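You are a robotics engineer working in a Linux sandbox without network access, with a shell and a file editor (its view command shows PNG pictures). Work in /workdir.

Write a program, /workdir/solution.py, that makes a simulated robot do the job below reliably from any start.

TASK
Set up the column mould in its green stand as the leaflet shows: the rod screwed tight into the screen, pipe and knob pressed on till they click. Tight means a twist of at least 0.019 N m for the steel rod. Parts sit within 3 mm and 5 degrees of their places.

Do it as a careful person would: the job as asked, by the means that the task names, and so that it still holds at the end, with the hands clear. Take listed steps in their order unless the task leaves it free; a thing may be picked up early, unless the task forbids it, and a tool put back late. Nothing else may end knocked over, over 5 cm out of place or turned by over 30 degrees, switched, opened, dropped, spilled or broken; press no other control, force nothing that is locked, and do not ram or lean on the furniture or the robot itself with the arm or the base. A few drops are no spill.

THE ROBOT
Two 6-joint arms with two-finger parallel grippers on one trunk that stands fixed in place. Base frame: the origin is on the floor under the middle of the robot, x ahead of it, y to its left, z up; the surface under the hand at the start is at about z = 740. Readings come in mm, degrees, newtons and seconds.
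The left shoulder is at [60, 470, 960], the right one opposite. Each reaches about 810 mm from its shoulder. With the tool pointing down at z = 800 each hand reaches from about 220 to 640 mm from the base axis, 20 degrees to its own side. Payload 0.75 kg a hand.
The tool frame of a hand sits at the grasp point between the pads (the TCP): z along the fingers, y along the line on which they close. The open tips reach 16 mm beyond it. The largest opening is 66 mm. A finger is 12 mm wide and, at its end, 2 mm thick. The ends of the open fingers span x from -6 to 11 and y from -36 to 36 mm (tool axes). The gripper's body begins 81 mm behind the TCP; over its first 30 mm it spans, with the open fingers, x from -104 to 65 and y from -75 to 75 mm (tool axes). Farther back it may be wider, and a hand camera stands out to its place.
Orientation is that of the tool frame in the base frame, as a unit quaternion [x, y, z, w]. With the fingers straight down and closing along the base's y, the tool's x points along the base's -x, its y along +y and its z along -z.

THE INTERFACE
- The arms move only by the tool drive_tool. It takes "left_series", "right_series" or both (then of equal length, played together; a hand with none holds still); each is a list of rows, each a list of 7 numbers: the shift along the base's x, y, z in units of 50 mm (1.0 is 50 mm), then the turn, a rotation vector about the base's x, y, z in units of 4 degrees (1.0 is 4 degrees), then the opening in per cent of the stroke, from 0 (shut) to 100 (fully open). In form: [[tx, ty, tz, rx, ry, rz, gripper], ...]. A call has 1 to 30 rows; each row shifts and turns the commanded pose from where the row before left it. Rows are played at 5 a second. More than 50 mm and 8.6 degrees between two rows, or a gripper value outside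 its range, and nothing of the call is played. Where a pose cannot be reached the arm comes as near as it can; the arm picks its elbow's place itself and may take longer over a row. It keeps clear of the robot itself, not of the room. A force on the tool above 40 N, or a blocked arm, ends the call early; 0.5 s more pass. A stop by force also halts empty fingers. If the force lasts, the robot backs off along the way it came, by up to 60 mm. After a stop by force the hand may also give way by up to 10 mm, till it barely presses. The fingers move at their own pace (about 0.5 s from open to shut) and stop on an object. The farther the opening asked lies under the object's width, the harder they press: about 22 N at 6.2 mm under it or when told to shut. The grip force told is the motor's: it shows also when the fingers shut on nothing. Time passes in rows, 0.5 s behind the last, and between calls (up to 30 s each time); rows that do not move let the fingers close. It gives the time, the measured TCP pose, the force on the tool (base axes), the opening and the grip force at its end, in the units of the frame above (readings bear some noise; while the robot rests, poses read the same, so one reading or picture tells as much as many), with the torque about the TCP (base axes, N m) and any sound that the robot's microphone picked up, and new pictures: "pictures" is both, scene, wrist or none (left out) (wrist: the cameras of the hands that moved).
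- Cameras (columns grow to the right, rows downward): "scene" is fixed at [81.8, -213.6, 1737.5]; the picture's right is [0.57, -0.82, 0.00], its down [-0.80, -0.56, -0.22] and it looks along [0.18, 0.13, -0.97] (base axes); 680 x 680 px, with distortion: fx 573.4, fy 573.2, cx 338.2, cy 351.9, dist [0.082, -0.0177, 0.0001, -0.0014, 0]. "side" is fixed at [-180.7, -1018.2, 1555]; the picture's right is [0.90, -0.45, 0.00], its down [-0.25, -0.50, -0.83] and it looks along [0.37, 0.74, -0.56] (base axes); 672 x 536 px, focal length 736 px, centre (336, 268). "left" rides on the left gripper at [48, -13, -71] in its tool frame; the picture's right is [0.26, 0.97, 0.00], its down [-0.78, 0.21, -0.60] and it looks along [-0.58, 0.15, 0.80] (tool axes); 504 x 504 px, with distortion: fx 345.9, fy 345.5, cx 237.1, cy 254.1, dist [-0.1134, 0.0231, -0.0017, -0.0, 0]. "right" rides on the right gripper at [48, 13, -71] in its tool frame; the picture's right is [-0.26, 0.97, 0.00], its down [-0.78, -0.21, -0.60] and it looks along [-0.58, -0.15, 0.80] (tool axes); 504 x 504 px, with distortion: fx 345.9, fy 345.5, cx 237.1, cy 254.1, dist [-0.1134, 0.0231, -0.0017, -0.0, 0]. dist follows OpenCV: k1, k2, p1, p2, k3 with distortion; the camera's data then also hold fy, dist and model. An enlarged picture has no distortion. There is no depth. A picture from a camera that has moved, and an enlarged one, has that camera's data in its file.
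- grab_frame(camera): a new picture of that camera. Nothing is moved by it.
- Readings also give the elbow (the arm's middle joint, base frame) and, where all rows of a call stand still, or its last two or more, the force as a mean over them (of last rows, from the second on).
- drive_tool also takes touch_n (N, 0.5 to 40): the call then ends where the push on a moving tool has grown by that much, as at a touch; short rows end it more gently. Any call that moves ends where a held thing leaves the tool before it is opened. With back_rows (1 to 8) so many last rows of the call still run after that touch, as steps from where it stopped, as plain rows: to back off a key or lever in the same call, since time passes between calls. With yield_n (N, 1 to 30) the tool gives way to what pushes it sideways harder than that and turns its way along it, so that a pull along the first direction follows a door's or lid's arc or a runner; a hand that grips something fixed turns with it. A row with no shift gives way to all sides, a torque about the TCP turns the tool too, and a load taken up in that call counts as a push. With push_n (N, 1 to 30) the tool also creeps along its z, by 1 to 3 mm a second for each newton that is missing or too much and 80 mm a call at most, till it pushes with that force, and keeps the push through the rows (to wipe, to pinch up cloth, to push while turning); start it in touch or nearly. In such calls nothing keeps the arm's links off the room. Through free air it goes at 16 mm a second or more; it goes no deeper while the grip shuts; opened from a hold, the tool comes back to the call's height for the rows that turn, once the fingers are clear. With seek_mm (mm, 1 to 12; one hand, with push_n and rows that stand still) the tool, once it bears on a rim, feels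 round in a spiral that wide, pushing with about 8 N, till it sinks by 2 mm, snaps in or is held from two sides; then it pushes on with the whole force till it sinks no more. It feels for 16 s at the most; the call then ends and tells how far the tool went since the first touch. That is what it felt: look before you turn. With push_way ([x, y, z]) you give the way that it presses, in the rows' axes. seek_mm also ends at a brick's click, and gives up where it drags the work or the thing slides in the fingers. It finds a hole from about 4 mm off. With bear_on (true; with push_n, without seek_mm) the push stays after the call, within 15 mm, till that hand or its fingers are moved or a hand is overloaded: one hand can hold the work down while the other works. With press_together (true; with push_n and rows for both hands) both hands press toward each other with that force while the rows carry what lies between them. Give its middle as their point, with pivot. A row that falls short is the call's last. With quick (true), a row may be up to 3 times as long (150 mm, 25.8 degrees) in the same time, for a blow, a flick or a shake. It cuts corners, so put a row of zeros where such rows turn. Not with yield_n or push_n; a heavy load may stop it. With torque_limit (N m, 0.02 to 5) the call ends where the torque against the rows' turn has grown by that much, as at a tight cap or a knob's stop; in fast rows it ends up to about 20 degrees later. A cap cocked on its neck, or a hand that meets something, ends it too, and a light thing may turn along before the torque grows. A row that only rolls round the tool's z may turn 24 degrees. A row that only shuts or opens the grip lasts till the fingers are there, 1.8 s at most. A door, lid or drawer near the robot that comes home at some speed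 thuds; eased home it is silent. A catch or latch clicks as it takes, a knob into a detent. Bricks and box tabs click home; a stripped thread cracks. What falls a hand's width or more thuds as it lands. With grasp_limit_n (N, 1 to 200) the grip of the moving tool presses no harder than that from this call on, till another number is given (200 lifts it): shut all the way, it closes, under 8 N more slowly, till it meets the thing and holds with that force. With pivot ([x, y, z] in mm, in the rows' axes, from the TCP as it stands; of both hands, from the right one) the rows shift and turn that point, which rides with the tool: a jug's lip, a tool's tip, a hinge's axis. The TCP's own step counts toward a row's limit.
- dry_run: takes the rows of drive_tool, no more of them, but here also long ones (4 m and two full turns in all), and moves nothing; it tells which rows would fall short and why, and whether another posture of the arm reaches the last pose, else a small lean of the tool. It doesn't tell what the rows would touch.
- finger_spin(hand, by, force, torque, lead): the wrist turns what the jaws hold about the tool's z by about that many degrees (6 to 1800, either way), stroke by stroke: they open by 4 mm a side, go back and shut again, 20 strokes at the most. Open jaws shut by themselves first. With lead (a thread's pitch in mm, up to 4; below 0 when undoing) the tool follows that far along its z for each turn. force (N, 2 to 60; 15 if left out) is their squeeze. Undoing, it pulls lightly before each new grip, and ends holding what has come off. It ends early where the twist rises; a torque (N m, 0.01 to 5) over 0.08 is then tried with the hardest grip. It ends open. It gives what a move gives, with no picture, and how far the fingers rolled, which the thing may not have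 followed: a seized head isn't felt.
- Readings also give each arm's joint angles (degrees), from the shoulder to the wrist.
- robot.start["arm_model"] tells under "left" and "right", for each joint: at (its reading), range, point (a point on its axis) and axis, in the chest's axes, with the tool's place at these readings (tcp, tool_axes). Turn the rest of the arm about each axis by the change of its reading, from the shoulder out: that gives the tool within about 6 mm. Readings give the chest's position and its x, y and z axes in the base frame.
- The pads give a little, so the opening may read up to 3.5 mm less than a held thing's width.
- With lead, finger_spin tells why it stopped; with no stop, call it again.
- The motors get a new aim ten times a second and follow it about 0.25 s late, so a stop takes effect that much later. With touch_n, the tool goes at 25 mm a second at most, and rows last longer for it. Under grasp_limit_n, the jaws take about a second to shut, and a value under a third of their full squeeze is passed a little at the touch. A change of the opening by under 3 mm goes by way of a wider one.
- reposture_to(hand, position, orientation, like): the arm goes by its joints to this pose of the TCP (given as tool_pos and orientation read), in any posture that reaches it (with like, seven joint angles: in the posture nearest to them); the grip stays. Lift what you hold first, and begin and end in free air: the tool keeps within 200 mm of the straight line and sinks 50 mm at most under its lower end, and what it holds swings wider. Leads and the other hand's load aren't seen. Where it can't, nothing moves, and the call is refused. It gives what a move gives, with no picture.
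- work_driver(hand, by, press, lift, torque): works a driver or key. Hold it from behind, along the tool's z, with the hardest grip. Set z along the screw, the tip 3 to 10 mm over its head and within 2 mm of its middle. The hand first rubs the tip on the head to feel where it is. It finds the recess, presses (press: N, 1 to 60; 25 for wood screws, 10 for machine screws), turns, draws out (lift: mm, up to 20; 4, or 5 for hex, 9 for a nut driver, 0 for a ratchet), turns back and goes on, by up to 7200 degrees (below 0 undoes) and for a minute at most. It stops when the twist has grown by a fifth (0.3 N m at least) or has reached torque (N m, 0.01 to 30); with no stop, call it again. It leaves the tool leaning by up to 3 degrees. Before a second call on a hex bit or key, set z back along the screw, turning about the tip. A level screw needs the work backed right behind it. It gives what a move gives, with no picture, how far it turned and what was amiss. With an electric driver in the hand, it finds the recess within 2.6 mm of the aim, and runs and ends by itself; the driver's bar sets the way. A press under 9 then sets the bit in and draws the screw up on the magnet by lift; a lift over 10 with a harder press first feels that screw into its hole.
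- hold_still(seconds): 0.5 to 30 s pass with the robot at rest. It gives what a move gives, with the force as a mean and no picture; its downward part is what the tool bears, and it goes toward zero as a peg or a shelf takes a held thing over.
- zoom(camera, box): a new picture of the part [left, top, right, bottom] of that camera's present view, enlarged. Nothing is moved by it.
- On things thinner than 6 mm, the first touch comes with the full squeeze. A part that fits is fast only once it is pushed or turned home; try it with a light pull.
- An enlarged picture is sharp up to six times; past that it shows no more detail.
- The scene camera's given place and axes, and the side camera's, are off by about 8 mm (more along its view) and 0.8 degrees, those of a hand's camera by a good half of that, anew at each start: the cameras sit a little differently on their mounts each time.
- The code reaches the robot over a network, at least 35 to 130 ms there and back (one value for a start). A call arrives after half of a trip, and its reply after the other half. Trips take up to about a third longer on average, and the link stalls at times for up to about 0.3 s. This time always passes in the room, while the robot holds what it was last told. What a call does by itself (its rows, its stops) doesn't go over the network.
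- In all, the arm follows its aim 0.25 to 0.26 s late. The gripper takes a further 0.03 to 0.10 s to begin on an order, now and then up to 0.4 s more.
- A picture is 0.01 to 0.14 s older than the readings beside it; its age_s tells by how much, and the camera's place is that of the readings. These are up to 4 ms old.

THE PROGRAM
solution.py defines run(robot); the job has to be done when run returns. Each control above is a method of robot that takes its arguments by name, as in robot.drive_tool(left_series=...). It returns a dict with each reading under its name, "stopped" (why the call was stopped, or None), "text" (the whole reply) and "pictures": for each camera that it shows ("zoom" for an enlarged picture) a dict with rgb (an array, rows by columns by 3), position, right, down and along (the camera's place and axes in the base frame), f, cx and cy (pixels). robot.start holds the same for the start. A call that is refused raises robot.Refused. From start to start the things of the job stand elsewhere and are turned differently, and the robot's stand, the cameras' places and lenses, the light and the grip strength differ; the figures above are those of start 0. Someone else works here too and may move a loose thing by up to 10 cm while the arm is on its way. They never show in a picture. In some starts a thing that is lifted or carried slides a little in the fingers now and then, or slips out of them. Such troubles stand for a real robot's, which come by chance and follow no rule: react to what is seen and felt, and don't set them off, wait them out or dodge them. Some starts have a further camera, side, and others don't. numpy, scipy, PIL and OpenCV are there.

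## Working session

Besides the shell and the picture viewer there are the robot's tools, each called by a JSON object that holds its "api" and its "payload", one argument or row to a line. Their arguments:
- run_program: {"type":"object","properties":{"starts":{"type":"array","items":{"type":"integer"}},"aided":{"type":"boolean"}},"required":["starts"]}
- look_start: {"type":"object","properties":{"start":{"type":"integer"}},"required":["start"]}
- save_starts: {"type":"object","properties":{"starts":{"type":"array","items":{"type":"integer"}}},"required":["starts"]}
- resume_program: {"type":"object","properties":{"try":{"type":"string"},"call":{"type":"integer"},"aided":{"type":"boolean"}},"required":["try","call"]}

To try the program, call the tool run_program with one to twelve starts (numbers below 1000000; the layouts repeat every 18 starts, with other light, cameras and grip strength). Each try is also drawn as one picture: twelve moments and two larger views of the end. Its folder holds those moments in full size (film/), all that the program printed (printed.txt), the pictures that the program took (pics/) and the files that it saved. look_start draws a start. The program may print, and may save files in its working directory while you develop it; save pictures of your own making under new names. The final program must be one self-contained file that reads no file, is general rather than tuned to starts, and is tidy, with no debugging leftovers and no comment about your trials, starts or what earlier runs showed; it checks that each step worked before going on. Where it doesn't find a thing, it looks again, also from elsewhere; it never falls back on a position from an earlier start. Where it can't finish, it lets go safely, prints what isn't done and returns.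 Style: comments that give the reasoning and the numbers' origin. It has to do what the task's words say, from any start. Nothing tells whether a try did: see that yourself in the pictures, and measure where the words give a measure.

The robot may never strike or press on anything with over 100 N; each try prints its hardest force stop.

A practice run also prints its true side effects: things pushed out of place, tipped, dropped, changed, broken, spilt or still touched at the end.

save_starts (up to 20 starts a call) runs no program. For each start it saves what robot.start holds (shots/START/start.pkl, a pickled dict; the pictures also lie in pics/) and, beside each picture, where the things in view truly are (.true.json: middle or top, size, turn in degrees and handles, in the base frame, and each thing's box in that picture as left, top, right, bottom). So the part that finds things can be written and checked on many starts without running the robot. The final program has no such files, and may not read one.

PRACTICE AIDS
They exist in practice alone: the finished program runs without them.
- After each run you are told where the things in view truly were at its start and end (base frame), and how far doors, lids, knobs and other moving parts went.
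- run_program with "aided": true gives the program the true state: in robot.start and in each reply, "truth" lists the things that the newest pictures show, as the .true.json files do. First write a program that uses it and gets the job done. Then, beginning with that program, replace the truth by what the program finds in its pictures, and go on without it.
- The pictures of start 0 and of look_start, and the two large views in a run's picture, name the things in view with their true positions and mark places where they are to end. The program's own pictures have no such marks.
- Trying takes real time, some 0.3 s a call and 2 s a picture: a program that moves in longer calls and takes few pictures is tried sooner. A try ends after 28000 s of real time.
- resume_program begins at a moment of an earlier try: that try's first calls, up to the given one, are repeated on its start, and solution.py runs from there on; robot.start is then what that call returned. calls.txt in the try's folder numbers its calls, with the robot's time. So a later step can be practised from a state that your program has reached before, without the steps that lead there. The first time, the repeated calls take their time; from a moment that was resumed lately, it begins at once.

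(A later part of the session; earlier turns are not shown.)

```bash
cd /workdir && cat src/e_work.py
```

```text
# ---------------------------------------------------------------- handling

PINCH = np.array([3.0, 0.0, 11.0])        # where the pads bear, in the tool frame
OVERVIEW = np.array([-22.0, 0.0, 90.0])   # likewise a point that the camera sees with room all round
FAR_VIEW = np.array([-87.0, 0.0, 240.0])  # and one that is far enough to leave the other hand room
# For each part: the height over its foot at which it is pinched, and its width there.
GRIPS = {"stand": (22.5, 8), "cup": (18, 58.6), "screen": (15, 14), "rod": (120, 8), "pipe": (95, 52),
         "guide": (11, 58.6), "collar": (32, 59), "knob": (14, 28)}
# How far the hand may lean: beyond 50 degrees its camera meets the table. At the mould the camera
# must also see where the part goes, and with the pipe the palm must pass by the rod.
ANY_LEAN = (0, 50)
LEANS = {"stand": ANY_LEAN, "cup": ANY_LEAN, "screen": (0, 30), "rod": (0, 15), "pipe": (30, 45),
         "guide": (0, 25), "collar": (0, 45), "knob": (0, 45)}
# The robot's own deck as a huge cylinder (x, y, radius, top): its front edge is at x = 175.
DECK = (175 - 1e5, 0, 1e5, 835)
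LEAST_DEPTH = 6    # of a grip (mm) that is fit for carrying
DETOUR = 12        # the cost, like those of strain and crowding, of first standing a part elsewhere
GOOD_MATCH = 0.62  # least share of a fitted outline that must lie on edges


def opening(name):
    """The opening that leaves 8 mm on each side of a part, as far as the stroke allows."""
    return min(STROKE, GRIPS[name][1] + 16)


def measure(view, guess, others=(), **freedom):
    """A part as a picture shows it; it has to show."""
    body, share = fit(view, guess, others, **freedom)
    if share < GOOD_MATCH:
        raise Trouble(f"the {guess.name} is not seen where it should be")
    return body


def seek(view, guess, others=()):
    """Roughly where a part is that may be 20 mm off at either end."""
    guesses = [guess, *(guess.turned(5 * level(a), guess.foot) for a in range(0, 360, 60))]
    return max((fit(view, g, others, slack=16, height=10) for g in guesses), key=lambda found: found[1])[0]


def refine(view, guess, others=(), **freedom):
    """A part as a picture shows it, or as it was known if too little of it shows."""
    body, share = fit(view, guess, others, **freedom)
    return guess if share < GOOD_MATCH else body


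class Bench:
    """Both arms, and a rough map of what stands on the table.

    Ways, grips and places are chosen by costs. Each term is scaled to be 1 where a thing begins to
    be awkward, and its power tells how soon that turns into a limit.
    """

    def __init__(self, robot):
        self.sounds = []         # each snap of a fit that takes, and each pop of one that lets go
        self.arms = Arm(robot, "left", self.sounds), Arm(robot, "right", self.sounds)
        self.things = {}         # the map: what stands loose on the table, by name
        self.built = ["stand"]   # the mould so far
        self.bias = np.zeros(3)  # what the scene camera's places are off by
        self.room = None         # how far each point of the area is from the table's edge or a strange thing
        self.failures = 0        # of the present step
        self.shunned = []        # the hands' axes at those failures

    # ---- the map

    def park(self, bearing=0):
        """Takes both hands to the sides, from where they hide nothing from the scene camera."""
        for arm in self.arms:
            pos = arm.shoulder + 260 * level(arm.sign * bearing) + 80 * UP
            if norm(arm.pos - pos) > 30:
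                self.travel(arm, pos, downward(arm.sign * bearing))
                arm.unwind()

    def survey(self, wanted):
        """Renews the map. If the wanted thing does not show, the hands move and look too."""
        wanted = "holder" if wanted == "rod" else wanted
        taken = self.built[1:] + [arm.load.name for arm in self.arms if arm.load]
        names = [name for name in ["holder", *ORDER] if name not in ["rod", *taken]]
        for bearing in (0, 45, -30):
            self.park(bearing)
            scene = Colours(View(self.arms[0].call("grab_frame", camera="scene")["pictures"]["scene"]), MIDDLE)
            seen = {name: body for name in names if (body := scene.find(name, AREA))}
            self.things |= {name: body.moved(self.bias) for name, body in seen.items()}
            self.room = scene.room(seen.values())
            for arm in self.arms:
                vacant = AREA[self.gaps(AREA, but=wanted) > 0]
                if wanted not in seen and (body := Colours(arm.look(), MIDDLE).find(wanted, vacant)):
                    self.things[wanted] = seen[wanted] = body
            if "holder" in seen and "rod" not in taken:
                self.things["rod"] = Body("rod", self.things["holder"].at(16), UP)
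            if wanted in seen:
                return
        raise Trouble(f"the {wanted} is not to be found")

    def gaps(self, places, but=None):
        """How far (mm) it is from places on the table to the nearest thing."""
        gaps = [norm(places - body.foot) - FOOTPRINT[name][1] for name, body in self.things.items() if name != but]
        return np.min([np.full(places.shape[:-1], np.inf), *gaps], 0)

    def mould(self):
        """The mould so far, where the map has it."""
        return Body("mould to " + self.built[-1], self.things["stand"].foot, UP)

    def obstacles(self, place=None, name=None):
        """Upright cylinders (x, y, radius, top), but for those at a place or of a name."""
        bodies = [*self.things.values(), *(self.mould().seat(part) for part in self.built[1:])]
        steps = {"stand": [(70, 12), (40, 24)], "holder": [(64, 16), (18, 48)]}
        return np.array([DECK] + [
            (*body.foot[:2], radius, body.foot[2] + height)
            for body in bodies if body.name != name and (place is None or norm((body.foot - place)[:2]) > 25)
            for radius, height in steps.get(body.name, [(RADIUS[body.name], HEIGHT[body.name])])])

    # ---- moving about

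    def crowding(self, arm, pos, rot, width, obstacles):
        """0 where a pose leaves 35 mm of room, 1 at about 20 mm (the map's error), then soaring."""
        balls = arm.balls(pos, rot, width)[:, None]
        aside = norm(balls[..., :2] - obstacles[:, :2]) - obstacles[:, 2]
        gap = np.hypot(np.maximum(aside, 0), np.maximum(balls[..., 2] - obstacles[:, 3], 0)) - balls[..., 3]
        return (max(35 - gap.min(), 0) / 15) ** 4

    def rise(self, body):
        """How far a part must be lifted to be well clear of what it stands in or on."""
        tops = [top for x, y, _, top in self.obstacles(name=body.name) if norm(body.foot[:2] - (x, y)) <= 25]
        return max([TABLE, *tops]) + 28 - body.foot[2]

    def stance(self, arm, body, lean):
        """The cost and tool axes of the best yaw for pinching a part and rising with it."""
        radial, rise, options = heading(body.foot - arm.shoulder), self.rise(body), []
        obstacles = self.obstacles(body.foot, body.name)
        liked = 45 * (body.name == "rod")  # with the rod the hand must have room to turn
        for yaw in range(-105, 106, 15):
            rot = downward(radial + yaw, lean)
            pos = body.at(GRIPS[body.name][0]) - rot @ PINCH
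            cost = arm.strain(pos, rot) + 0.5 * arm.strain(pos + UP * rise, rot)
            cost += ((yaw - liked) / (50 if liked else 120)) ** 2 + (lean / 40) ** 2
            cost += sum(1.5 * np.exp(-(norm(turn_of(rot @ bad.T)) / 25) ** 2) for bad in self.shunned)
            cost += self.crowding(arm, pos, rot, opening(body.name), obstacles)
            cost += self.crowding(arm, body.at(HEIGHT[body.name]) - rot @ OVERVIEW, rot, STROKE, obstacles)
            options.append((cost, rot))
        return min(options, key=lambda option: option[0])

    def plan(self, start, goal=None, dislike=lambda arm: 0):
        """The cost, arm and first tool axes of the best way to carry a part to a goal, or just to take it."""
        options, (least, most) = [], LEANS[start.name] if goal else ANY_LEAN
        for arm in self.arms:
            for lean in range(least, most + 1, 5):
                cost, rot = self.stance(arm, start, lean)
                cost += (self.stance(arm, goal, lean)[0] if goal else cost) + dislike(arm)
                options.append((cost, arm, rot))
        return min(options, key=lambda option: option[0])

    def travel(self, arm, pos, rot):
        """Goes to a pose in free air by the lowest and shortest way that is clear."""
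        def yaw(p, r):
            radial = heading(p - arm.shoulder)
            return radial + (heading(r[:, 1]) - 90 - radial + 180) % 360 - 180

        spin = UP * (yaw(pos, rot) - yaw(arm.pos, arm.rot))
        rest = turn_of(turn(-spin) @ rot @ arm.rot.T)
        shares = np.linspace(0, 1, 3 + int(max(norm(pos - arm.pos) / 30, norm(spin) / 20)))
        rots = [turn(s * spin) @ turn(s * rest) @ arm.rot for s in shares]
        side, obstacles, options = unit(np.cross(UP, pos - arm.pos)), self.obstacles(), []
        for top in min(pos[2], arm.pos[2]) + np.arange(0, 330, 40):
            for bulge in (0, 70, -70, 140, -140):
                path = []
                for s, r in zip(shares, rots):
                    p = arm.pos + s * (pos - arm.pos) + side * bulge * np.sin(np.pi * s)
                    p[2] = max(p[2], top)
                    wrist = p - HAND * r[:, 2] - arm.shoulder  # it is kept short of the stretched arm's 606 mm
                    p[:2] -= unit(wrist[:2]) * max(norm(wrist[:2]) - np.sqrt(max(590 ** 2 - wrist[2] ** 2, 0)), 0)
                    path.append((p, r))
                points = np.array([arm.pos, *(p for p, _ in path), pos])
                cost = norm(np.diff(points, axis=0)).sum() / 300
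                cost += sum(self.crowding(arm, p, r, arm.width, obstacles) + 0.1 * arm.strain(p, r) for p, r in path)
                options.append((cost, path))
        path = min(options, key=lambda option: option[0])[1]
        # The arm's sag changes with its reach, and is read anew after each leg.
        for end in range((len(path) - 1) % 6 + 1, len(path) + 1, 6):
            arm.follow(path[max(end - 6, 0):end], pace=32)
        arm.move(pos, rot)

    def viewpoint(self, arm, pos, rot, body):
        """The place near pos from which the camera best sees a body, 20 mm off or not, past fingers and load."""
        best, least, obstacles = pos, np.inf, self.obstacles(body.foot)
        for aside in (0, 50, -50, 100, -100):
            for back in (0, 25, -25, 50, -50, 85, 120, 160):
                p = pos + back * unit(np.cross(UP, rot[:, 1])) + aside * rot[:, 1]
                cost = norm(p - pos) / 30 / (1 + self.failures) ** 2
                cost += self.crowding(arm, p, rot, arm.width, obstacles) + 0.3 * arm.strain(p, rot)
                if cost < least:
                    view, load = arm.view(arm.picture, (p, rot)), arm.load.moved(p, rot)
                    cost += np.mean([doubt(view, body.moved(20 * level(a)), [load]) for a in (0, 90, 180, 270)])
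                if cost < least:
                    best, least = p, cost
        return best

    # ---- looking with a hand

    def sight(self, arm, view, name, others=()):
        """Finds a thing anew round its place on the map, as someone may have moved it by 10 cm."""
        place = self.things[name].foot
        near = grid(place - 130, place + 130, 4)
        known = self.mould() if name == "stand" else self.things[name]
        likely = [known, *(known.moved(body.foot - place) for body, _ in Colours(view, near).spot(name, near))]
        best, least = None, GOOD_MATCH
        for guess in likely + [known.moved(22 * level(a)) for a in range(0, 360, 60)]:
            if least > (0.9 if guess in likely else 0.75):
                break
            body, share = fit(view, guess, others, slack=20, height=15)
            if share > least:
                best, least = body, share
        if not best:
            raise Trouble(f"the {name} is not seen near its place")
        best = arm.level_by(refine(arm.look_closely(best), best, others, slack=3, tilt=2))
        self.things[name] = Body(name, np.r_[best.foot[:2], TABLE], UP)
        return best

    def overlook(self, arm, body, rot):
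        """Takes the open hand to where it has a part in full view."""
        arm.grip = STROKE
        self.travel(arm, body.at(HEIGHT[body.name]) - rot @ OVERVIEW, rot)

    def check_load(self, arm, view=None, others=()):
        """Measures how the load lies in the fingers: it may have slid, or swung about the pinch. Gives it."""
        held, best, least = arm.from_tool(arm.load), None, GOOD_MATCH
        if arm.width < GRIPS[held.name][1] - 6:
            raise Trouble(f"the {held.name} slipped out of the fingers")
        view = view or arm.look_closely(held)
        for degrees, slide in product((0, 12, -12, 24, -24), np.arange(0, np.clip(arm.depth() + 2, 1, 35), 10)):
            if least > 0.97 or best and abs(degrees) > 12:
                break
            guess = held.moved(-slide * held.axis).turned(degrees * arm.rot[:, 1], arm.pos + arm.rot @ PINCH)
            body, share = fit(view, guess, others, slack=6)
            if share > least:
                best, least = body, share + 0.1  # a less likely guess must match clearly better
        if not best:
            raise Trouble(f"the {held.name} is not seen in the fingers")
        arm.load = arm.to_tool(best)
        return best

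    # ---- taking and leaving

    def pinch(self, arm, body, jaws=PINCH):
        """Feeds the open fingers down round a part, and shuts them."""
        height, width = GRIPS[body.name]
        if arm.feed(jaws, body, height, step=5) > height + 4:
            raise Trouble(f"the fingers met something above the {body.name}")
        for _ in range(3):
            miss = body.offset(arm.pos + arm.rot @ jaws)[0]
            if norm(miss) > 1.3:
                arm.nudge(jaws, -0.8 * miss)
        arm.set_grip(0)
        if abs(arm.width + 1.5 - width) > 4.5:  # the pads give by up to 3.5 mm
            raise Trouble(f"the fingers missed the {body.name}")

    def regrip(self, arm, body, others):
        """Pinches a part that stands between the open fingers or just under them. Gives it as seen."""
        body = measure(arm.look_closely(body), body, others, slack=6, height=3, tilt=1.5)
        arm.move(body.at(GRIPS[body.name][0] + 1) - arm.rot @ PINCH, pace=8)
        self.pinch(arm, body)
        return body

    def hover(self, arm, body, rot, others=(), jaws=PINCH):
        """Brings the open fingers over a part that has been sighted. Gives it as seen from there."""
        arm.grip = opening(body.name)
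        arm.move(body.at(HEIGHT[body.name] + 30) - rot @ jaws, rot, pace=15)
        with suppress(Trouble):
            return measure(arm.look_closely(body), body, others, slack=8)
        body = seek(arm.look(), body, others)  # the hand may be farther off than usual
        return measure(arm.look_closely(body), body, others)

    def grasp(self, arm, body, rot, others=(), jaws=PINCH):
        """Comes down on a part that has been sighted, and pinches it. Gives it as last seen."""
        body = self.hover(arm, body, rot, others, jaws)
        rot = swing(UP, body.axis) @ rot
        arm.move(body.at(HEIGHT[body.name] + 15) - rot @ jaws, rot, pace=8)
        if body.name == "rod":  # on its long way down, each degree of error would shift the pinch by 1.5 mm
            arm.feed(jaws, body, GRIPS["rod"][0] + 12, step=8)
            return self.regrip(arm, body, others)
        self.pinch(arm, body, jaws)
        return body

    def pick(self, arm, name, rot):
        """Takes a loose part and lifts it clear of the table, or the rod of its 32 mm deep hole."""
        self.overlook(arm, self.things[name], rot)
        if name == "rod":
            others = [self.sight(arm, arm.look(), "holder")]
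            body = measure(arm.view(arm.picture), Body(name, others[0].at(16), UP), others, slack=8, height=5)
        else:
            others, body = [], self.sight(arm, arm.look(), name)
        body = self.grasp(arm, body, rot, others)
        arm.load = arm.to_tool(body)
        del self.things[name]
        arm.move(arm.pos + UP * (50 if name == "rod" else 25), pace=8)
        self.check_load(arm)
        if arm.depth() < LEAST_DEPTH:
            self.set_down(arm, body)
            raise Trouble(f"the {name} slid down to the fingertips")

    def release(self, arm, gap=18):
        """Opens the fingers by that much."""
        arm.load = None
        arm.set_grip(min(STROKE, arm.width + gap))

    def above(self, arm, base):
        """The pose at which the load hangs well clear over the mould or the holder."""
        seat = base.seat(arm.load.name)
        return arm.holding(seat, self.rise(seat), self.stance(arm, seat, arm.lean())[1])

    def carry_over(self, arm, name):
        """Brings the load over the stand or the holder, and gives that as the hand sees it."""
        base = self.mould() if name == "stand" else self.things[name]
        pos, rot = self.above(arm, base)
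        self.travel(arm, self.viewpoint(arm, pos, rot, base), rot)
        view = arm.look()
        return self.sight(arm, view, name, [self.check_load(arm, view)])

    def free_place(self, arm, name, dislike):
        """Where a hand can best stand a part, so that it can be brought to the mould from there."""
        places, room = (AREA + self.bias)[::6, ::6].reshape(-1, 3), self.room[::6, ::6].ravel()
        # Wanted: room for the fingers, room for the hand between it and other things, and an easy reach.
        costs = (np.maximum(RADIUS[name] + 45 - room, 0) / 10) ** 2 + norm(places - arm.pos) / 200
        costs += (np.maximum(RADIUS[name] + 120 - self.gaps(places), 0) / 55) ** 4 + dislike(places)
        costs += (np.maximum(norm((places - arm.shoulder)[:, :2]) - 450 - 3 * arm.lean(), 0) / 60) ** 2
        seat = self.mould().seat(name)
        best, least, ideal = None, np.inf, self.plan(seat, seat)[0] / 2
        for cost, place in sorted(zip(costs, places), key=lambda option: option[0]):
            spot = Body(name, place, UP)
            if cost < least:
                cost += self.stance(arm, spot, arm.lean())[0]
            if cost < least:
                cost += min(self.plan(spot, seat)[0] - ideal, DETOUR)
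            if cost < least:
                best, least = spot, cost
        return best

    def put_down(self, arm, dislike=lambda places: 0):
        """Stands the load on a free place, or the rod in its holder."""
        name = arm.load.name
        if name == "rod":
            spot = Body(name, self.carry_over(arm, "holder").at(16), UP)
            arm.poise(spot, 45)
            arm.feed(arm.load.foot, spot, 20)
            arm.stir(UP * -10, 2.5)  # the shoulder above the thread catches on the hole's edge
        else:
            spot = self.free_place(arm, name, dislike)
            self.travel(arm, *arm.holding(spot, 30, self.stance(arm, spot, arm.lean())[1]))
            with suppress(Trouble):  # seen or not, it has to be put down
                self.check_load(arm)
            arm.poise(spot, 18)
        self.set_down(arm, spot)

    def set_down(self, arm, spot):
        """Lowers the load on to a spot right under it, and lets go."""
        step = norm((arm.pos - arm.shoulder)[:2]) / 80  # the arm is stiffer near its shoulder
        if arm.feed(arm.load.foot, spot, -30, force=1, step=step) > 20:
            raise Trouble(f"the {spot.name} could not be put down")
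        self.release(arm)
        self.things[spot.name] = spot
        arm.move(arm.pos + UP * (HEIGHT[spot.name] - GRIPS[spot.name][0] + 35), pace=10)
```

```bash
cd /workdir && cat src/f_job.py; cat tools/dev.py
```

```text
# ---------------------------------------------------------------- the job

# For each part: the rims that it must get past, as the part that takes it and the height of its
# foot in the mould when the two meet. The pipe gets there by the map alone, so it keeps 10 mm more.
ENTRIES = {"cup": [("stand", 24)], "screen": [("cup", 40)], "rod": [("screen", 40)],
           "pipe": [("rod", 220), ("cup", 40)], "guide": [("rod", 200), ("pipe", 128)],
           "collar": [("guide", 139)], "knob": [("rod", 210)]}
# Where a part is tried in turn, from the axis as measured; the chamfers catch about 1.5 mm.
SEARCH = [np.zeros(3)] * 3 + [1.7 * level(a) for a in (0, 180, 90, 270)]
CLICKING = ("pipe", "knob")
SNAP_FORCE = 8      # the most (N) that these are pressed with at first; they click at 2 to 5 N
SCREW_FORCE = 4     # on the rod (N): the cup then holds the screen to 0.04 N m, and the fingers slip no sooner
TIGHT = 0.019       # N m, from the task
ROLL = (-155, 160)  # the last joint's angles at the two ends of a stroke, just within its range
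TRIES = 6           # for each step


class Job(Bench):

    def __init__(self, robot):
        super().__init__(robot)
        self.twists = []  # of each stroke on the rod

    def driver(self):
        """The arm that fetches and turns the rod."""
        return min(self.arms, key=lambda arm: norm(arm.shoulder - self.things["holder"].foot))

    def prepare(self):
        """Calibrates the hand cameras on the fingers, and the scene camera on a hand's view of the stand."""
        self.survey("holder")
        for arm in self.arms:
            for bearing in (0, 45, -30):
                self.park(bearing)
                if arm.calibrate():
                    break
            else:
                raise Trouble(f"the {arm.side} camera does not make out the fingers")
        if "stand" not in self.things:
            self.survey("stand")
        _, arm, rot = self.plan(self.things["stand"])
        self.overlook(arm, self.things["stand"], rot)
        sighted = self.sight(arm, arm.look(), "stand")
        self.survey("stand")
        self.bias = self.bias + (sighted.foot - self.things["stand"].foot) * [1, 1, 0]

    def shift(self, name, *dislike):
        """Stands a loose part elsewhere."""
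        _, arm, rot = self.plan(self.things[name])
        self.pick(arm, name, rot)
        self.put_down(arm, *dislike)
        self.park()

    def site(self):
        """The best place for the stand, or None if it stands well; loose parts are cleared off its way there."""
        start, places = self.things["stand"].foot, (AREA + self.bias).reshape(-1, 3)

        def off_track(points, ends):
            """How far points are from what the stand sweeps on its way to these ends."""
            way = ends - start
            share = np.clip(((points - start) * way).sum(-1) / np.maximum(norm(way) ** 2, 1), 0, 1)
            return norm(points - start - share[..., None] * way) - RADIUS["stand"]

        length = norm(places - start)
        cost = length / 200 + (length > 25) + (np.maximum(85 - self.room.ravel(), 0) / 5) ** 2
        for arm in self.arms:  # pointing down a hand is at ease up to 460 mm, leaning up to 560 mm
            far = np.maximum(norm((places - arm.shoulder)[:, :2]) - (460 if arm is self.driver() else 560), 0) / 60
            cost += far ** 2 + (arm is self.driver()) * far ** 6
        in_way = {name: off_track(body.foot, places) - FOOTPRINT[name][1] < min(20, norm(body.foot - start) - 135)
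                  if name == "holder" else off_track(body.foot, places) - RADIUS[name] < 20
                  for name, body in self.things.items() if name not in ("stand", "rod")}
        best = np.argmin(cost + sum(blocks * (100 if name == "holder" else 0.7) for name, blocks in in_way.items()))
        if length[best] <= 25:
            return None
        for name in [name for name, blocks in in_way.items() if blocks[best]]:
            self.shift(name, lambda spots: (np.maximum(160 - off_track(spots, places[best]), 0) / 50) ** 4)
        return Body("stand", places[best], UP)

    def draw_stand(self, goal):
        """Slides the stand, which is too heavy to lift."""
        start = self.things["stand"]

        def outward(arm):
            """How far (0 to 1) an arm would push rather than pull, which takes it near its force limit."""
            return max(np.cos(np.radians(heading(goal.foot - start.foot) - heading(goal.foot - arm.shoulder))), 0)

        _, arm, rot = self.plan(start, goal, lambda arm: 4 * outward(arm))
        self.overlook(arm, start, rot)
        stand = self.sight(arm, arm.look(), "stand").seat("stand")
        if norm((stand.foot - start.foot)[:2]) > 30:
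            raise Trouble("the stand has been moved")
        # Pinching the socket's wall (radius 33.5) on the leading side lets the stand trail, not swing round.
        behind = np.copysign(33.5, (start.foot - goal.foot) @ rot[:, 1])
        stand = self.grasp(arm, stand, rot, jaws=PINCH + [0, behind, 0])
        way = (goal.foot - stand.foot) * [1, 1, 0]
        # Under that load the soft joints trail by 12 mm; in pushing they would also bear down by as much.
        eased = arm.pos + 12 * outward(arm) * UP
        arm.follow([(eased, arm.rot), (eased + way + 12 * unit(way), arm.rot)], pace=5)
        self.things["stand"] = goal
        arm.relax()
        self.release(arm)
        arm.move(arm.pos + UP * 35, pace=10)
        self.survey("stand")
        if norm(self.things["stand"].foot - goal.foot) > 35:
            raise Trouble("the stand did not come all the way")

    def make_site(self):
        """Brings the stand to where a hand can turn the rod from above, and makes room for the mould."""
        self.empty_hands()
        self.survey("stand")
        for _ in range(3):  # the holder may bar the straight way
            if goal := self.site():
                self.draw_stand(goal)
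        for i, name in enumerate(ORDER):  # a part may get out of the hands' reach once the mould is tall
            if i > ORDER.index("rod") and name in self.things:
                now, self.built = self.plan(self.things[name])[0], ORDER[:i]
                then, self.built = self.plan(self.things[name])[0], ORDER[:1]
                if then > now + 4:
                    self.shift(name)

    # ---- putting a part in

    def make_way(self, part):
        """Moves loose parts that keep the hands from this one."""
        cost = self.plan(part)[0]
        for name, body in list(self.things.items()):
            loose = name not in (part.name, "stand", "holder", "rod")
            if cost > DETOUR and loose and norm(body.foot - part.foot) < 200:
                del self.things[name]
                without, self.things[name] = self.plan(part)[0], body
                if without + self.plan(body)[0] + DETOUR < cost:
                    self.shift(name, lambda spots: (np.maximum(260 - norm(spots - part.foot), 0) / 50) ** 2)
                    cost = without

    def fetch(self, name):
        """Picks a part up, unless it is in a hand already. Gives that arm."""
        for arm in self.arms:
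            if arm.load:
                if self.failures > 1:
                    self.survey("stand")
                return arm
        self.survey(name)
        self.make_way(self.things[name])
        cost, arm, rot = self.plan(self.things[name], self.mould().seat(name))
        if name != "rod" and cost > self.plan(self.things[name])[0] + DETOUR:  # no one grip suits both ends
            self.shift(name)
            _, arm, rot = self.plan(self.things[name], self.mould().seat(name))
        self.pick(arm, name, rot)
        return arm

    def parts(self, mould, but=None):
        """The parts that are built, each in its seat."""
        return [mould.seat(name) for name in self.built if name != but]

    def facing(self, arm, lean=0):
        """Tool axes that face the mould; after a failure they are turned aside, for a fresh view."""
        return downward(heading(self.mould().foot - arm.shoulder) + (0, 20, -20)[self.failures % 3], lean)

    def side_view(self, arm, others=()):
        """The mould as a hand sees it from the side."""
        rot = self.facing(arm, lean=30)
        pos = self.mould().at(100) - rot @ FAR_VIEW
        if norm(arm.pos - pos) > 40 or arm.grip < STROKE:
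            arm.grip = STROKE
            self.travel(arm, pos, rot)
        return self.sight(arm, arm.look(), "stand", others)

    def watch(self, arm, mould):
        """Where the mould is for a hand whose load hides it, as the other hand sees them both."""
        other, held = self.arms[arm is self.arms[0]], self.check_load(arm)
        seen = self.side_view(other, [held])
        load = held.moved(seen.foot - mould.foot)
        view = other.look_closely(seen.seat("stand"), load)
        load = measure(view, load, [seen], slack=28)
        seen = measure(view, seen, [load], slack=2, tilt=1)
        seen = seen.turned(turn_of(swing(load.axis, held.axis)), load.foot)
        return arm.level_by(seen.moved(held.foot - load.foot))

    def aim(self, arm, mould, taker):
        """Measures load and mould closely. Gives the mould, and the axis of the part that takes the load."""
        if arm.load.name == "pipe":
            return (self.watch(arm, mould),) * 2
        view = arm.look_closely(mould, arm.from_tool(arm.load))
        held = self.check_load(arm, view, [mould])
        mould = refine(view, mould, [held], slack=7, tilt=1)
        part = mould.seat(taker)
        part = refine(arm.look_closely(part), part, [held, *self.parts(mould, but=taker)],
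                      slack=5 if taker == "screen" else 1.5, height=0.5, tilt=0.2)
        return mould, mould.moved(mould.offset(part.at(HEIGHT[taker]))[0])

    def tries(self, arm, mould, taker, entry, depth=6):
        """Feeds the load that far past a rim, anew each time. Yields the axis, and the load where it got to."""
        line = mould
        for aside in SEARCH:
            arm.feed(arm.load.foot, line, entry + 20, step=9 if arm.load.name == "guide" else 18)
            arm.feed(arm.load.foot, line.moved(aside), entry + 8, step=5)
            mould, line = self.aim(arm, mould, taker)
            if line.moved(aside).takes(arm.from_tool(arm.load), np.inf, aside=4, tilt=2.5):
                arm.feed(arm.load.foot, line.moved(aside), entry - depth)
                yield line, self.check_load(arm, others=[mould])
            # Only a feed feels what is under it, so the way to the next try never leads down.
            arm.poise(line, max(entry + 11, line.offset(arm.from_tool(arm.load).foot)[1] + 3))
        raise Trouble(f"the {arm.load.name} does not go in")

    def bring(self, name):
        """Brings a part just over the mould. Gives the arm, and the mould as it sees it."""
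        arm = self.fetch(name)
        if name == "pipe":  # it fills the hand's view, so the map must do till the other hand watches
            mould = self.mould()
            self.travel(arm, *self.above(arm, mould))
        else:
            mould = self.carry_over(arm, "stand")
        arm.poise(mould, HEIGHT[mould.name] + 16)
        return arm, mould

    def lay_in(self, name):
        """Feeds a part in till it is past the rims that it could catch on. Gives the arm and the axis."""
        arm, line = self.bring(name)
        for taker, entry in ENTRIES[name]:
            # A hand that stalls on a rim is read up to 3 mm too low, so the test goes as deep as the part allows.
            depth = np.clip(0.6 * (entry - SEATS[name]), 6, 13)
            for line, held in self.tries(arm, line, taker, entry, depth):
                if line.takes(held, entry - 0.58 * depth, aside=6, tilt=5):
                    break
        return arm, line

    def let_down(self, arm, force):
        """Feeds the load straight on till it bears with that force (N) or clicks, and lets go."""
        heard = len(self.sounds)
        arm.feed(arm.load.foot, arm.from_tool(arm.load), -20, force, step=2)
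        if "snap" not in self.sounds[heard:]:
            arm.relax()
        self.release(arm)

    def sits(self, part, line):
        """Whether a part is in its place; the screen has 4 mm of play till the pipe is in."""
        return line.takes(part, SEATS[part.name] + 2.5, aside=6.5 if part.name == "screen" else 4, tilt=5)

    def inspect(self, name):
        """Looks for a part in the mould. Gives the arm and axes to pinch it, the mould, and the part or None."""
        seat = self.mould().seat(name)
        _, arm, rot = self.plan(seat, seat)
        mould = self.side_view(arm, [] if name in self.built else [seat])
        seat = mould.seat(name)
        part, share = fit(arm.look_closely(seat), seat, self.parts(mould, but=name), slack=10, tilt=5)
        # A better match than usual is asked, as the mould has other rims of the same size.
        return arm, rot, mould, part if share > 0.72 else None

    def take_hold(self, arm, rot, mould, part):
        """Pinches a part that is in the mould."""
        self.overlook(arm, Body("mould to " + max(part.name, self.built[-1], key=ORDER.index), mould.foot, UP), rot)
        arm.load = arm.to_tool(self.grasp(arm, part, rot, self.parts(mould, but=part.name)))

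    def retake(self, name):
        """Looks in the mould for a part that is missing. True if it sits; else it is taken out."""
        if name in self.things or not self.failures or any(arm.load for arm in self.arms):
            return False
        self.survey("stand")
        if name != "rod" and name in self.things and norm(self.things[name].foot - self.mould().foot) > 100:
            return False
        self.things.pop(name, None)
        arm, rot, mould, part = self.inspect(name)
        if part and name != "rod" and self.sits(part, mould):
            return True
        if part:
            self.take_hold(arm, rot, mould, part)
            line = Body(name, arm.from_tool(arm.load).foot, UP)
            for rise in (1, 20):  # a cocked part is wedged till it is set straight
                arm.move(*arm.holding(line, rise, arm.rot), pace=5)
            self.check_load(arm)
            self.get_clear(arm)
        return False

    def ease_screen(self, arm, line):
        """Lifts the screen by its rod and stirs it, till the pipe drops off its rim; then holds the pipe again."""
        arm.move(line.seat("rod").at(GRIPS["rod"][0] + 15) - arm.rot @ PINCH, pace=8)
        rod = self.regrip(arm, line.seat("rod"), [line.seat("pipe")])
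        foot = arm.to_tool(rod).foot
        arm.stir(UP * 9 - line.offset(rod.foot)[0], 4)
        arm.feed(foot, line, SEATS["rod"] - 8, force=1, step=5)
        self.release(arm, gap=STROKE)
        arm.load = arm.to_tool(self.regrip(arm, line.seat("pipe"), self.parts(line)))

    def put_in(self, name):
        """Puts a part in its place. One that does not click falls its last 2 mm, so as not to jolt the rest."""
        if not self.retake(name):
            heard = len(self.sounds)
< truncated lines 289-316 >
...self.take_hold(arm, rot, mould, mould.seat(name))
                if self.fast() < due:
                    self.let_down(arm, SNAP_FORCE + 3 * self.failures)
                self.get_clear(arm)
        if self.fast() < due:
            raise Trouble("a click is missing")

    # ---- the rod

    def start_rod(self):
        """Starts the rod's thread. It is not let go till the screen hangs on it, or it might topple."""
        self.retake("rod")
        arm, mould = self.bring("rod")
        for line, _ in self.tries(arm, mould, *ENTRIES["rod"][0]):
            # A third of a turn catches the thread. If it has, the screen rises out of the cup with the rod.
            rot = arm.rot
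            arm.screw(arm.load, line, 120, SCREW_FORCE)
            arm.move(arm.pos + UP * 16, pace=3)
            rod = self.check_load(arm)
            view = arm.look_closely(line.seat("cup"))
            cup = refine(view, line.seat("cup"), [rod, *self.parts(line, but="cup")], slack=6)
            hanging = Body("screen", rod.at(-21), rod.axis)
            screen, share = fit(view, hanging.moved(UP * -5), [cup, rod], slack=6, height=10)
            if share > GOOD_MATCH and norm(screen.foot - hanging.foot) < cup.offset(screen.foot)[1] - 4:
                break
            arm.move(*arm.holding(rod, 0, rot), pace=5)
        arm.move(*arm.holding(cup, 29, arm.rot), pace=3)
        self.let_down(arm, 2)
        self.built.append("rod")
        arm.move(arm.pos + UP * 80, pace=8)

    def tighten_rod(self):
        """Turns the rod, stroke by stroke, till the screen turns along against the cup's friction."""
        self.survey("stand")
        arm = self.driver()
        rot = self.facing(arm)
        arm.grip = STROKE
        self.travel(arm, self.mould().at(HEIGHT["mould to rod"] + 45) - rot @ (PINCH - [60, 0, 0]), rot)
        mould = self.sight(arm, arm.look(), "stand")
        arm.true_roll()
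        arm.roll_to(ROLL[0])
        # From straight above, the rod tells the hand's tilt far better than the flat stand does.
        rod = arm.level_by(self.hover(arm, mould.seat("rod"), arm.rot, self.parts(mould, but="rod")))
        screen, jaws = Body("screen", rod.at(SEATS["screen"] - SEATS["rod"]), UP), Body("rod", PINCH, -UP)
        rod = self.grasp(arm, rod, swing(arm.rot[:, 2], -UP) @ arm.rot, [screen])
        for _ in range(10):
            line = Body("rod", arm.from_tool(jaws).foot, UP)
            arm.bear(PINCH, SCREW_FORCE - arm.push())
            self.twists.append(arm.screw(jaws, line, ROLL[1] - arm.q[5], SCREW_FORCE))
            arm.relax()
            self.release(arm, gap=20)
            # The thread runs freely for five strokes; those tell the wrist's own friction.
            if len(self.twists) >= 7 and np.mean(self.twists[-2:]) > np.median(self.twists[:5]) + TIGHT:
                arm.roll_to(0)
                arm.move(arm.pos + UP * 80, pace=8)
                return
            arm.roll_to(ROLL[0])
            rod = self.regrip(arm, rod, [screen])
        raise Trouble("the rod's twist does not rise")

    # ---- getting clear

    def seated(self, arm):
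        """Whether a hand holds a part that is fast in the mould, or counts as built."""
        name = arm.load.name
        return name in self.built or name in CLICKING and self.fast() > CLICKING.index(name)

    def get_clear(self, arm):
        """Lifts a hand out of whatever it was working on. It keeps a load that is not yet in the mould."""
        if arm.grip == 0 and (not arm.load or arm.width < GRIPS[arm.load.name][1] - 6 or self.seated(arm)):
            arm.relax()
            self.release(arm, gap=9)
        rise = min(45, 900 - arm.pos[2])
        if "stand" in self.things and norm(self.mould().offset(arm.pos)[0]) < 50:
            lowest = min(arm.pos[2] - 17, arm.from_tool(arm.load).foot[2] if arm.load else np.inf)
            rise = TABLE + HEIGHT[self.mould().name] + 40 - lowest
        if rise > 0:
            arm.move(arm.pos + UP * rise, pace=10)

    def empty_hands(self):
        for arm in self.arms:
            if arm.load:
                self.put_down(arm)

    def recover(self):
        """Makes ready for another try. A part that is barely held, or has failed thrice, is gripped afresh."""
        for arm in self.arms:
            self.get_clear(arm)
            if arm.load and arm.load.name != "rod" and (self.failures == 3 or arm.depth() < LEAST_DEPTH):
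                self.put_down(arm)


def run(robot):
    """Does the steps in the leaflet's order. Each checks its own work, and is tried again if that fails."""
    job = Job(robot)
    steps = [("finding the stand", job.prepare),
             ("bringing the stand within reach", job.make_site),
             ("the cup in the stand", lambda: job.put_in("cup")),
             ("the screen in the cup", lambda: job.put_in("screen")),
             ("the rod in the screen", job.start_rod),
             ("the rod screwed tight", job.tighten_rod),
             ("the pipe in the cup", lambda: job.put_in("pipe")),
             ("the pipe clicked home", job.secure),
             ("the guide on the pipe", lambda: job.put_in("guide")),
             ("the pipe still fast under the guide", job.secure),
             ("the collar in the guide", lambda: job.put_in("collar")),
             ("the pipe still fast under the collar", job.secure),
             ("the knob on the rod", lambda: job.put_in("knob")),
             ("pipe and knob clicked home", job.secure)]
    while steps and job.failures < TRIES:
        try:
            if job.failures:
                job.recover()
            steps[0][1]()
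            job.failures, job.shunned = 0, []
            print("Done:", steps.pop(0)[0])
        except Exception as trouble:  # also a refused call or a degenerate fit: the hands must still get clear
            job.failures += 1
            job.shunned += [arm.rot for arm in job.arms]
            print(f"Trouble with {steps[0][0]}: {trouble}")
    for leaving in (job.recover, job.empty_hands, job.park) if steps else (job.park,):
        try:
            leaving()
        except Exception as trouble:
            print("Trouble getting clear:", trouble)
    if steps:
        print("Not done:", "; ".join(name for name, _ in steps))

# ================= development hooks (not in the final program)
import pickle, time, os, builtins, traceback
np.set_printoptions(precision=1, suppress=True, linewidth=200)
DEV = dict(calls=0, base=0, t=0, stop=None, troubles=0, max_troubles=4)
_out = open('out.txt', 'w')
class Halt(BaseException): pass
def log(*a):
    builtins.print(f"[{DEV['calls']}]", *a, file=_out, flush=True)
def print(*a):
    log(*a, f"(t={DEV['t']})")
    s = ' '.join(map(str, a))
    if s.startswith('Trouble with'):
        log(''.join(traceback.format_exc().splitlines(True)[3::2][:-1]).replace('  File "', '').replace('\n', ' | ')[-400:] if False else [f.name for f in traceback.extract_tb(__import__('sys').exc_info()[2]) if f.name != 'w'])
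        DEV['troubles'] += 1
        if DEV['troubles'] > DEV['max_troubles']: raise Halt()
    if DEV['stop'] and s.startswith('Done: ' + DEV['stop']): raise Halt()
def truth(r):
    return {t['name'].split()[-1]: t for t in r.get('truth', [])}
def tbody(T, n):
    return Body(n, np.array([*T[n]['centre'][:2], T[n]['foot_top_z'][0]], float), UP)
def tstr(*names):
    T = DEV.get('T', {})
    return '; '.join(f"{n} {T[n]['centre'][:2]} z{T[n]['foot_top_z'][0]} t{T[n]['tilt']} y{T[n]['yaw']}" for n in names if n in T)
def draw(view, body, others, im):
    p, t, o = visible_edges(view, body, others)
    if len(p):
        px, nr = view.normals(p, t); off, st = view.edges_along(px, nr, 2)
        for a, g, k in zip(px, (st / (1 + (off / .8) ** 2)).max(1) > 0.15, o):
            cv2.circle(im, tuple(np.rint(a * 16).astype(int)), 12 if k else 6, (255, 255, 0) if g else (255, 0, 255), -1, cv2.LINE_AA, 4)
    return int(o.sum())
def canvas(view):
    return (255 * (view.rgb[..., ::-1] / 255) ** 0.7).astype(np.uint8).copy()
_fit = fit
def fit(view, guess, others=(), *a, **k):
    others = list(others)
    body, share = _fit(view, guess, others, *a, **k)
    if view.pos[2] > 1400: return body, share
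    if not hasattr(view, 'im'):
        view.im = canvas(view); view.tag = f"v{DEV['calls']:04d}"; view.fits = []
        if os.path.exists(view.tag + '.jpg'): view.tag += 'b'
    n = draw(view, body, others, view.im); cv2.imwrite(view.tag + '.jpg', view.im)
    pack = lambda b: (b.name, b.foot, b.axis)
    view.fits.append((pack(guess), [pack(o) for o in others], a, k, pack(body), share))
    pickle.dump(dict(png=cv2.imencode('.png', view.rgb)[1], blind=cv2.imencode('.png', view.blind)[1], fits=view.fits,
                     **{n: getattr(view, n) for n in ('pos', 'axes', 'f', 'centre', 'dist')}), open(view.tag + '.pkl', 'wb'))
    log(f"   fit {body.name} {body.foot} tilt {np.degrees(body.axis[:2])} q {share:.2f} n {n} moved {body.foot - guess.foot} | {tstr('stand' if 'mould' in body.name else body.name)}")
    return body, share
class Spy:
    def __init__(self, robot):
        self._r = robot; self.start = robot.start; self.Refused = robot.Refused; self.last = robot.start; DEV['T'] = truth(robot.start)
    def __getattr__(self, name):
        f = getattr(self._r, name)
        def call(**k):
            DEV['calls'] += 1
            r = f(**k); self.last = r; DEV['t'] = r.get('time', DEV['t']); DEV['T'] = truth(r) or DEV['T']
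            ex = [l for l in r['text'].split('\n') if not l.startswith(('left_', 'right_', 'left joints', 'right joints', 'chest', 'time'))]
            if name in ('grab_frame', 'zoom'): ex = [l for l in ex if 'heard' in l]
            if ex or r.get('stopped'): log(f"   !! {name} stopped={r.get('stopped')}", ex)
            if name == 'grab_frame' and k['camera'] == 'scene':
                pickle.dump(dict(pic={**r['pictures']['scene'], 'rgb': cv2.imencode('.png', r['pictures']['scene']['rgb'])[1]}, T=truth(r)), open(f"s{DEV['calls']:04d}.pkl", 'wb'))
            return r
        return call
def hook(cls, name, after):
    f = getattr(cls, name)
    def w(self, *a, **k):
        r = f(self, *a, **k); after(self, r, *a, **k); return r
    setattr(cls, name, w)
def _step(tag):
    def f(a, r, point, *x, **k):
        line = DEV.get('line'); name = a.load.name if a.load else line.name if line else ''
        o, h = line.offset(a.pos + a.rot @ point) if line else (a.pos + a.rot @ point, a.pos[2])
        log(f"      . {tag} {name} miss {o[:2]} h {h:.1f} push {a.push():.1f} F {np.array(a.reply[a.side + '_ft_force'])} w {a.width} | {tstr(name)}")
    return f
hook(Arm, 'nudge', _step('n')); hook(Arm, 'bear', _step('b'))
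_feed = Arm.feed
def feed(a, point, line, height, *x, **k):
    DEV['line'] = line; c = DEV['calls']
    try: r = _feed(a, point, line, height, *x, **k)
    finally: DEV['line'] = None
    name = a.load.name if a.load else line.name
    if DEV['calls'] > c: log(f"  feed {name} to {height}: {r:.1f} n {DEV['calls'] - c} miss {line.offset(a.pos + a.rot @ point)[0][:2]} push {a.push():.1f} | {tstr(name)}")
    return r
Arm.feed = feed
hook(Arm, 'screw', lambda a, r, held, line, *x, **k: log(f"  screw twist {r:.3f} miss {line.offset(a.from_tool(held).foot)[0][:2]} z {a.pos[2]} push {a.push():.1f} | {tstr('rod', 'screen', 'cup')}"))
hook(Arm, 'stir', lambda a, r, *x, **k: log(f"  stir | {tstr('rod', 'screen', 'pipe', 'cup')}"))
hook(Body, 'takes', lambda l, r, b, below, **k: log(f"  takes {b.name} {r} off {l.offset(b.foot)[0][:2]} h {l.offset(b.foot)[1]:.1f}<{below} tilt {angle(b.axis, l.axis):.1f}"))
hook(Arm, 'follow', lambda a, r, poses, *x, **k: log(f"      . move {a.side} {a.pos} err {a.pos - poses[-1][0]} {norm(turn_of(a.rot @ poses[-1][1].T)):.1f} F {np.array(a.reply[a.side + '_ft_force'])}"))
hook(Arm, 'set_grip', lambda a, r, w: log(f"  grip {a.side} {w:.0f} -> {a.width}"))
hook(Arm, 'level_by', lambda a, r, b: log(f"  skew {a.side} {turn_of(a.skew)}"))
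hook(Arm, 'calibrate', lambda a, r: log(f"  calibrate {a.side} {r} {a.camera_place}"))
hook(Bench, 'plan', lambda s, r, a, b=None, *x, **k: any(a is t for t in s.things.values()) and log(f"  plan {a.name} {a.foot[:2]}->{(b or a).foot[:2]} {r[1].side} cost {r[0]:.1f} lean {angle(r[2][:, 2], -UP):.0f} yaw {heading(r[2][:, 1]) - 90 - heading(a.foot - r[1].shoulder):.0f}"))
hook(Bench, 'viewpoint', lambda s, r, arm, pos, rot, body: log(f"  viewpoint {r - pos} yaw {heading(rot[:, 1]) - 90 - heading(pos - arm.shoulder):.0f} doubt {doubt(arm.view(arm.picture, (r, rot)), body, [arm.load.moved(r, rot)]):.2f}"))
hook(Bench, 'check_load', lambda s, r, arm, *x, **k: log(f"  load {arm.load.name} pinch {arm.load.offset(PINCH)[0]} h {arm.load.offset(PINCH)[1]:.1f} axis {np.degrees(np.arcsin(arm.load.axis[:2]))} w {arm.width}"))
hook(Job, 'watch', lambda s, r, arm, m: log(f"  watch off {r.offset(arm.from_tool(arm.load).foot)} moved {r.foot - m.foot} | {tstr('pipe', 'cup', 'screen')}"))
hook(Bench, 'survey', lambda s, r, w: log("  survey", w, 'bias', s.bias[:2], {n: (b.foot[:2] - (DEV['T'][n]['centre'][:2] if n in DEV['T'] else 0)).round().astype(int).tolist() for n, b in s.things.items()}))
def state(job):
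    pack = lambda b: b and (b.name, b.foot.tolist(), b.axis.tolist())
    return dict(calls=DEV['calls'], things={n: pack(b) for n, b in job.things.items()}, built=job.built, bias=job.bias.tolist(),
                extra={k: v for k, v in vars(job).items() if k in ('twists', 'failures')}, sounds=job.sounds,
                arms=[dict(load=pack(a.load), grip=a.grip, **{k: getattr(a, k).tolist() for k in ('aim', 'skew', 'camera_place', 'camera_axes')}) for a in job.arms])
_init = Job.__init__
def _job_init(job, robot):
    _init(job, robot); DEV['job'] = job
    S = DEV.get('resume')
    if S:
        unpack = lambda b: b and Body(b[0], np.array(b[1]), np.array(b[2]))
        DEV['calls'] = S['calls']
        job.things = {n: unpack(b) for n, b in S['things'].items()}; job.built = S['built']; job.bias = np.array(S['bias']); vars(job).update(S['extra']); job.sounds[:] = S.get('sounds', ['snap'] * ('pipe' in S['built']))
        for a, d in zip(job.arms, S['arms']):
            a.load, a.grip = unpack(d['load']), d['grip']
            for k in ('aim', 'skew', 'camera_place', 'camera_axes'): setattr(a, k, np.array(d[k]))
            a.read(robot.start); a.look()
Job.__init__ = _job_init
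_print = print
def print(*a):
    if a[0] == 'Done:':
        DEV['done'] = DEV.get('done', 0) + 1
        open(f"state{DEV['done']}.txt", 'w').write(repr({**state(DEV['job']), 'done': DEV['done']}).replace('np.float64', '').replace('np.', ''))
    _print(*a)
_run = run
def run(robot):
    DEV['done'] = DEV.get('resume', {}).get('done', 0)
    try: _run(Spy(robot))
    except Halt: log('HALT')
    except Exception: log(traceback.format_exc()); builtins.print('EXC')
    builtins.print('done', DEV['done'], 'troubles', DEV['troubles'], 'calls', DEV['calls'], 't', DEV['t'], 'cpu', round(time.process_time()))
```

```bash
cd /workdir && sed -n 280,325p src/f_job.py; cat sum.sh show.sh pics.sh; cat tools/off.py tools/sub.py; ls runs/058_start114 | head -50; cat runs/058_start114/printed.txt | tail -5
```

```text
        arm.stir(UP * 9 - line.offset(rod.foot)[0], 4)
        arm.feed(foot, line, SEATS["rod"] - 8, force=1, step=5)
        self.release(arm, gap=STROKE)
        arm.load = arm.to_tool(self.regrip(arm, line.seat("pipe"), self.parts(line)))

    def put_in(self, name):
        """Puts a part in its place. One that does not click falls its last 2 mm, so as not to jolt the rest."""
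        if not self.retake(name):
            heard = len(self.sounds)
            arm, line = self.lay_in(name)
            arm.feed(arm.load.foot, line, SEATS[name] + 2, force=0)
            for count in range({"pipe": 4, "knob": 1}.get(name, 0)):
                if count and "snap" not in self.sounds[heard:]:
                    self.ease_screen(arm, line)
                if "snap" not in self.sounds[heard:]:
                    self.let_down(arm, SNAP_FORCE + 2 * count)
            if arm.load:
                self.release(arm, gap=9 if name == "screen" else 18)  # the cup leaves the fingers little room
            arm.move(arm.pos + UP * 40, pace=8)
            part = line.seat(name)
            if not self.sits(measure(arm.look_closely(part), part, self.parts(line), slack=6), line):
                raise Trouble(f"the {name} does not sit in its place")
            self.get_clear(arm)
        self.built.append(name)

    def fast(self):
        """How many parts are clicked home, by what has been heard."""
        return self.sounds.count("snap") - self.sounds.count("pop")

    def secure(self):
        """Sees to it that pipe and knob are clicked home: a slight push from the side pops the pipe again."""
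        due = sum(name in self.built for name in CLICKING)
        for name in ["knob", "collar"] if "knob" in self.built else self.built[-1:]:
            if self.fast() < due:
                self.survey("stand")
                arm, rot, mould, _ = self.inspect(name)
                self.take_hold(arm, rot, mould, mould.seat(name))
                if self.fast() < due:
                    self.let_down(arm, SNAP_FORCE + 3 * self.failures)
                self.get_clear(arm)
        if self.fast() < due:
            raise Trouble("a click is missing")

    # ---- the rod

    def start_rod(self):
#!/bin/bash
for d in runs/$1_*; do echo "== $d: $(grep -c Done: $d/out.txt) done"; grep -E "Trouble|!!|Not done|Error|\['run'" $d/out.txt | grep -v "stops so far" | sed "s/drive_tool stopped=None//; s/approached as far as the arm can//; s/'run', //; s/'<lambda>', //; s/  */ /g" | cut -c1-190; done
#!/bin/bash
# ./show.sh dir [from call] [to call] ; env V=1 shows moves
d=runs/$1; [ -d $d ] || d=$(ls -d runs/$1* | tail -1); echo $d
awk -v a=${2:-0} -v b=${3:-99999} '{ if (match($0,/^\[[0-9]+\]/)) n=substr($0,2,RLENGTH-2)+0; if (n>=a && n<=b) print }' $d/out.txt | ( [ -n "$V" ] && cat || grep -v '\]       \. ' ) | sed 's/  */ /g' | cut -c1-${W:-200}
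#!/bin/bash
# ./pics.sh dir cols size calls...
d=runs/$1; [ -d $d ] || d=$(ls -d runs/$1* | tail -1); c=$2; s=$3; shift 3
python3 tools/mont.py tmp/a.png $c $s $(for n in "$@"; do ls $d/v$(printf %04d $n)*.jpg; done)
import glob
exec(''.join(open(f).read() for f in sorted(glob.glob('/workdir/src/[a-z]_*.py'))))
import pickle
np.set_printoptions(precision=2, suppress=True, linewidth=200)
def loadv(f):
    d = pickle.load(open(f, 'rb')); v = View.__new__(View)
    v.rgb = cv2.imdecode(d['png'], 1); v.blind = cv2.imdecode(d['blind'], 0)
    for n in ('pos', 'axes', 'f', 'centre', 'dist'): setattr(v, n, d[n])
    v.size = np.array(v.rgb.shape[1::-1]); v.smooth = cv2.GaussianBlur(v.rgb.astype(np.float32), (0, 0), 0.7)
    v.fits = [(Body(*g), [Body(*x) for x in o], a, k, Body(*b), s) for g, o, a, k, b, s in d['fits']]
    return v
def overlay(v, bodies, k=2, box=None, gamma=0.7, dots=True):
    im = cv2.resize((255 * (v.rgb[..., ::-1] / 255) ** gamma).astype(np.uint8), None, fx=k, fy=k, interpolation=cv2.INTER_CUBIC)
    for b in bodies:
        p, t, o = visible_edges(v, b, [x for x in bodies if x is not b])
        if not len(p): continue
        px, nr = v.normals(p, t); off, st = v.edges_along(px, nr, 2)
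        for a, g, ol in zip(px, (st / (1 + (off / .8) ** 2)).max(1) > 0.15, o):
            cv2.circle(im, tuple(np.rint(((a + .5) * k - .5) * 16).astype(int)), 20 if ol else 12, (255, 255, 0) if g else (255, 0, 255), -1, cv2.LINE_AA, 4)
    if box is not None: im = im[max(0,int(box[1] * k)):int(box[3] * k), max(0,int(box[0] * k)):int(box[2] * k)]
    return im
def around(v, b, m=1.3):
    px = np.clip(v.project(visible_edges(v, b, [])[0]), 0, v.size); c = (px.min(0) + px.max(0)) / 2; h = (px.max(0) - px.min(0)).max() / 2 * m
    return (*(c - h), *(c + h))
import sys; sys.path.insert(0, '/workdir/tools')
from mont import mont
def sub(path, old, new, count=1):
    path={'a':'src/a_head.py','b':'src/b_vision.py','c':'src/c_arm.py','d':'src/d_find.py','e':'src/e_work.py','f':'src/f_job.py','dev':'tools/dev.py'}.get(path,path)
    s=open(path).read()
    assert old in s, (path, old)
    open(path,'w').write(s.replace(old,new,count))
def between(path, a, b, new):
    path={'a':'src/a_head.py','b':'src/b_vision.py','c':'src/c_arm.py','d':'src/d_find.py','e':'src/e_work.py','f':'src/f_job.py','dev':'tools/dev.py'}.get(path,path)
    s=open(path).read(); i=s.index(a); j=s.index(b,i+1) if b else len(s)
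    open(path,'w').write(s[:i]+new+s[j:])
calls.txt
film
film.png
out.txt
pics
printed.txt
s0008.pkl
s0023.pkl
s0024.pkl
s0083.pkl
s0084.pkl
s0131.pkl
s0184.pkl
s0254.pkl
s0401.pkl
s0429.pkl
s0439.pkl
s0448.pkl
s0459.pkl
s0469.pkl
s0478.pkl
s0489.pkl
s0499.pkl
s0508.pkl
s0519.pkl
s0529.pkl
s0538.pkl
s0549.pkl
s0560.pkl
s0569.pkl
solution.py
state1.txt
state2.txt
state3.txt
state4.txt
state5.txt
state6.txt
v0016.jpg
v0016.pkl
v0017.jpg
v0017.pkl
v0029.jpg
v0029.pkl
v0030.jpg
v0030.pkl
v0032.jpg
v0032.pkl
v0042.jpg
v0042.pkl
v0046.jpg
done 6 troubles 6 calls 579 t 806.5 cpu 139
```

```bash
cd /workdir && V=1 W=190 ./show.sh runs/058_start114 395 445
```

```text
ls: cannot access 'runs/runs/058_start114*': No such file or directory
awk: fatal: cannot open file `/out.txt' for reading: No such file or directory
```

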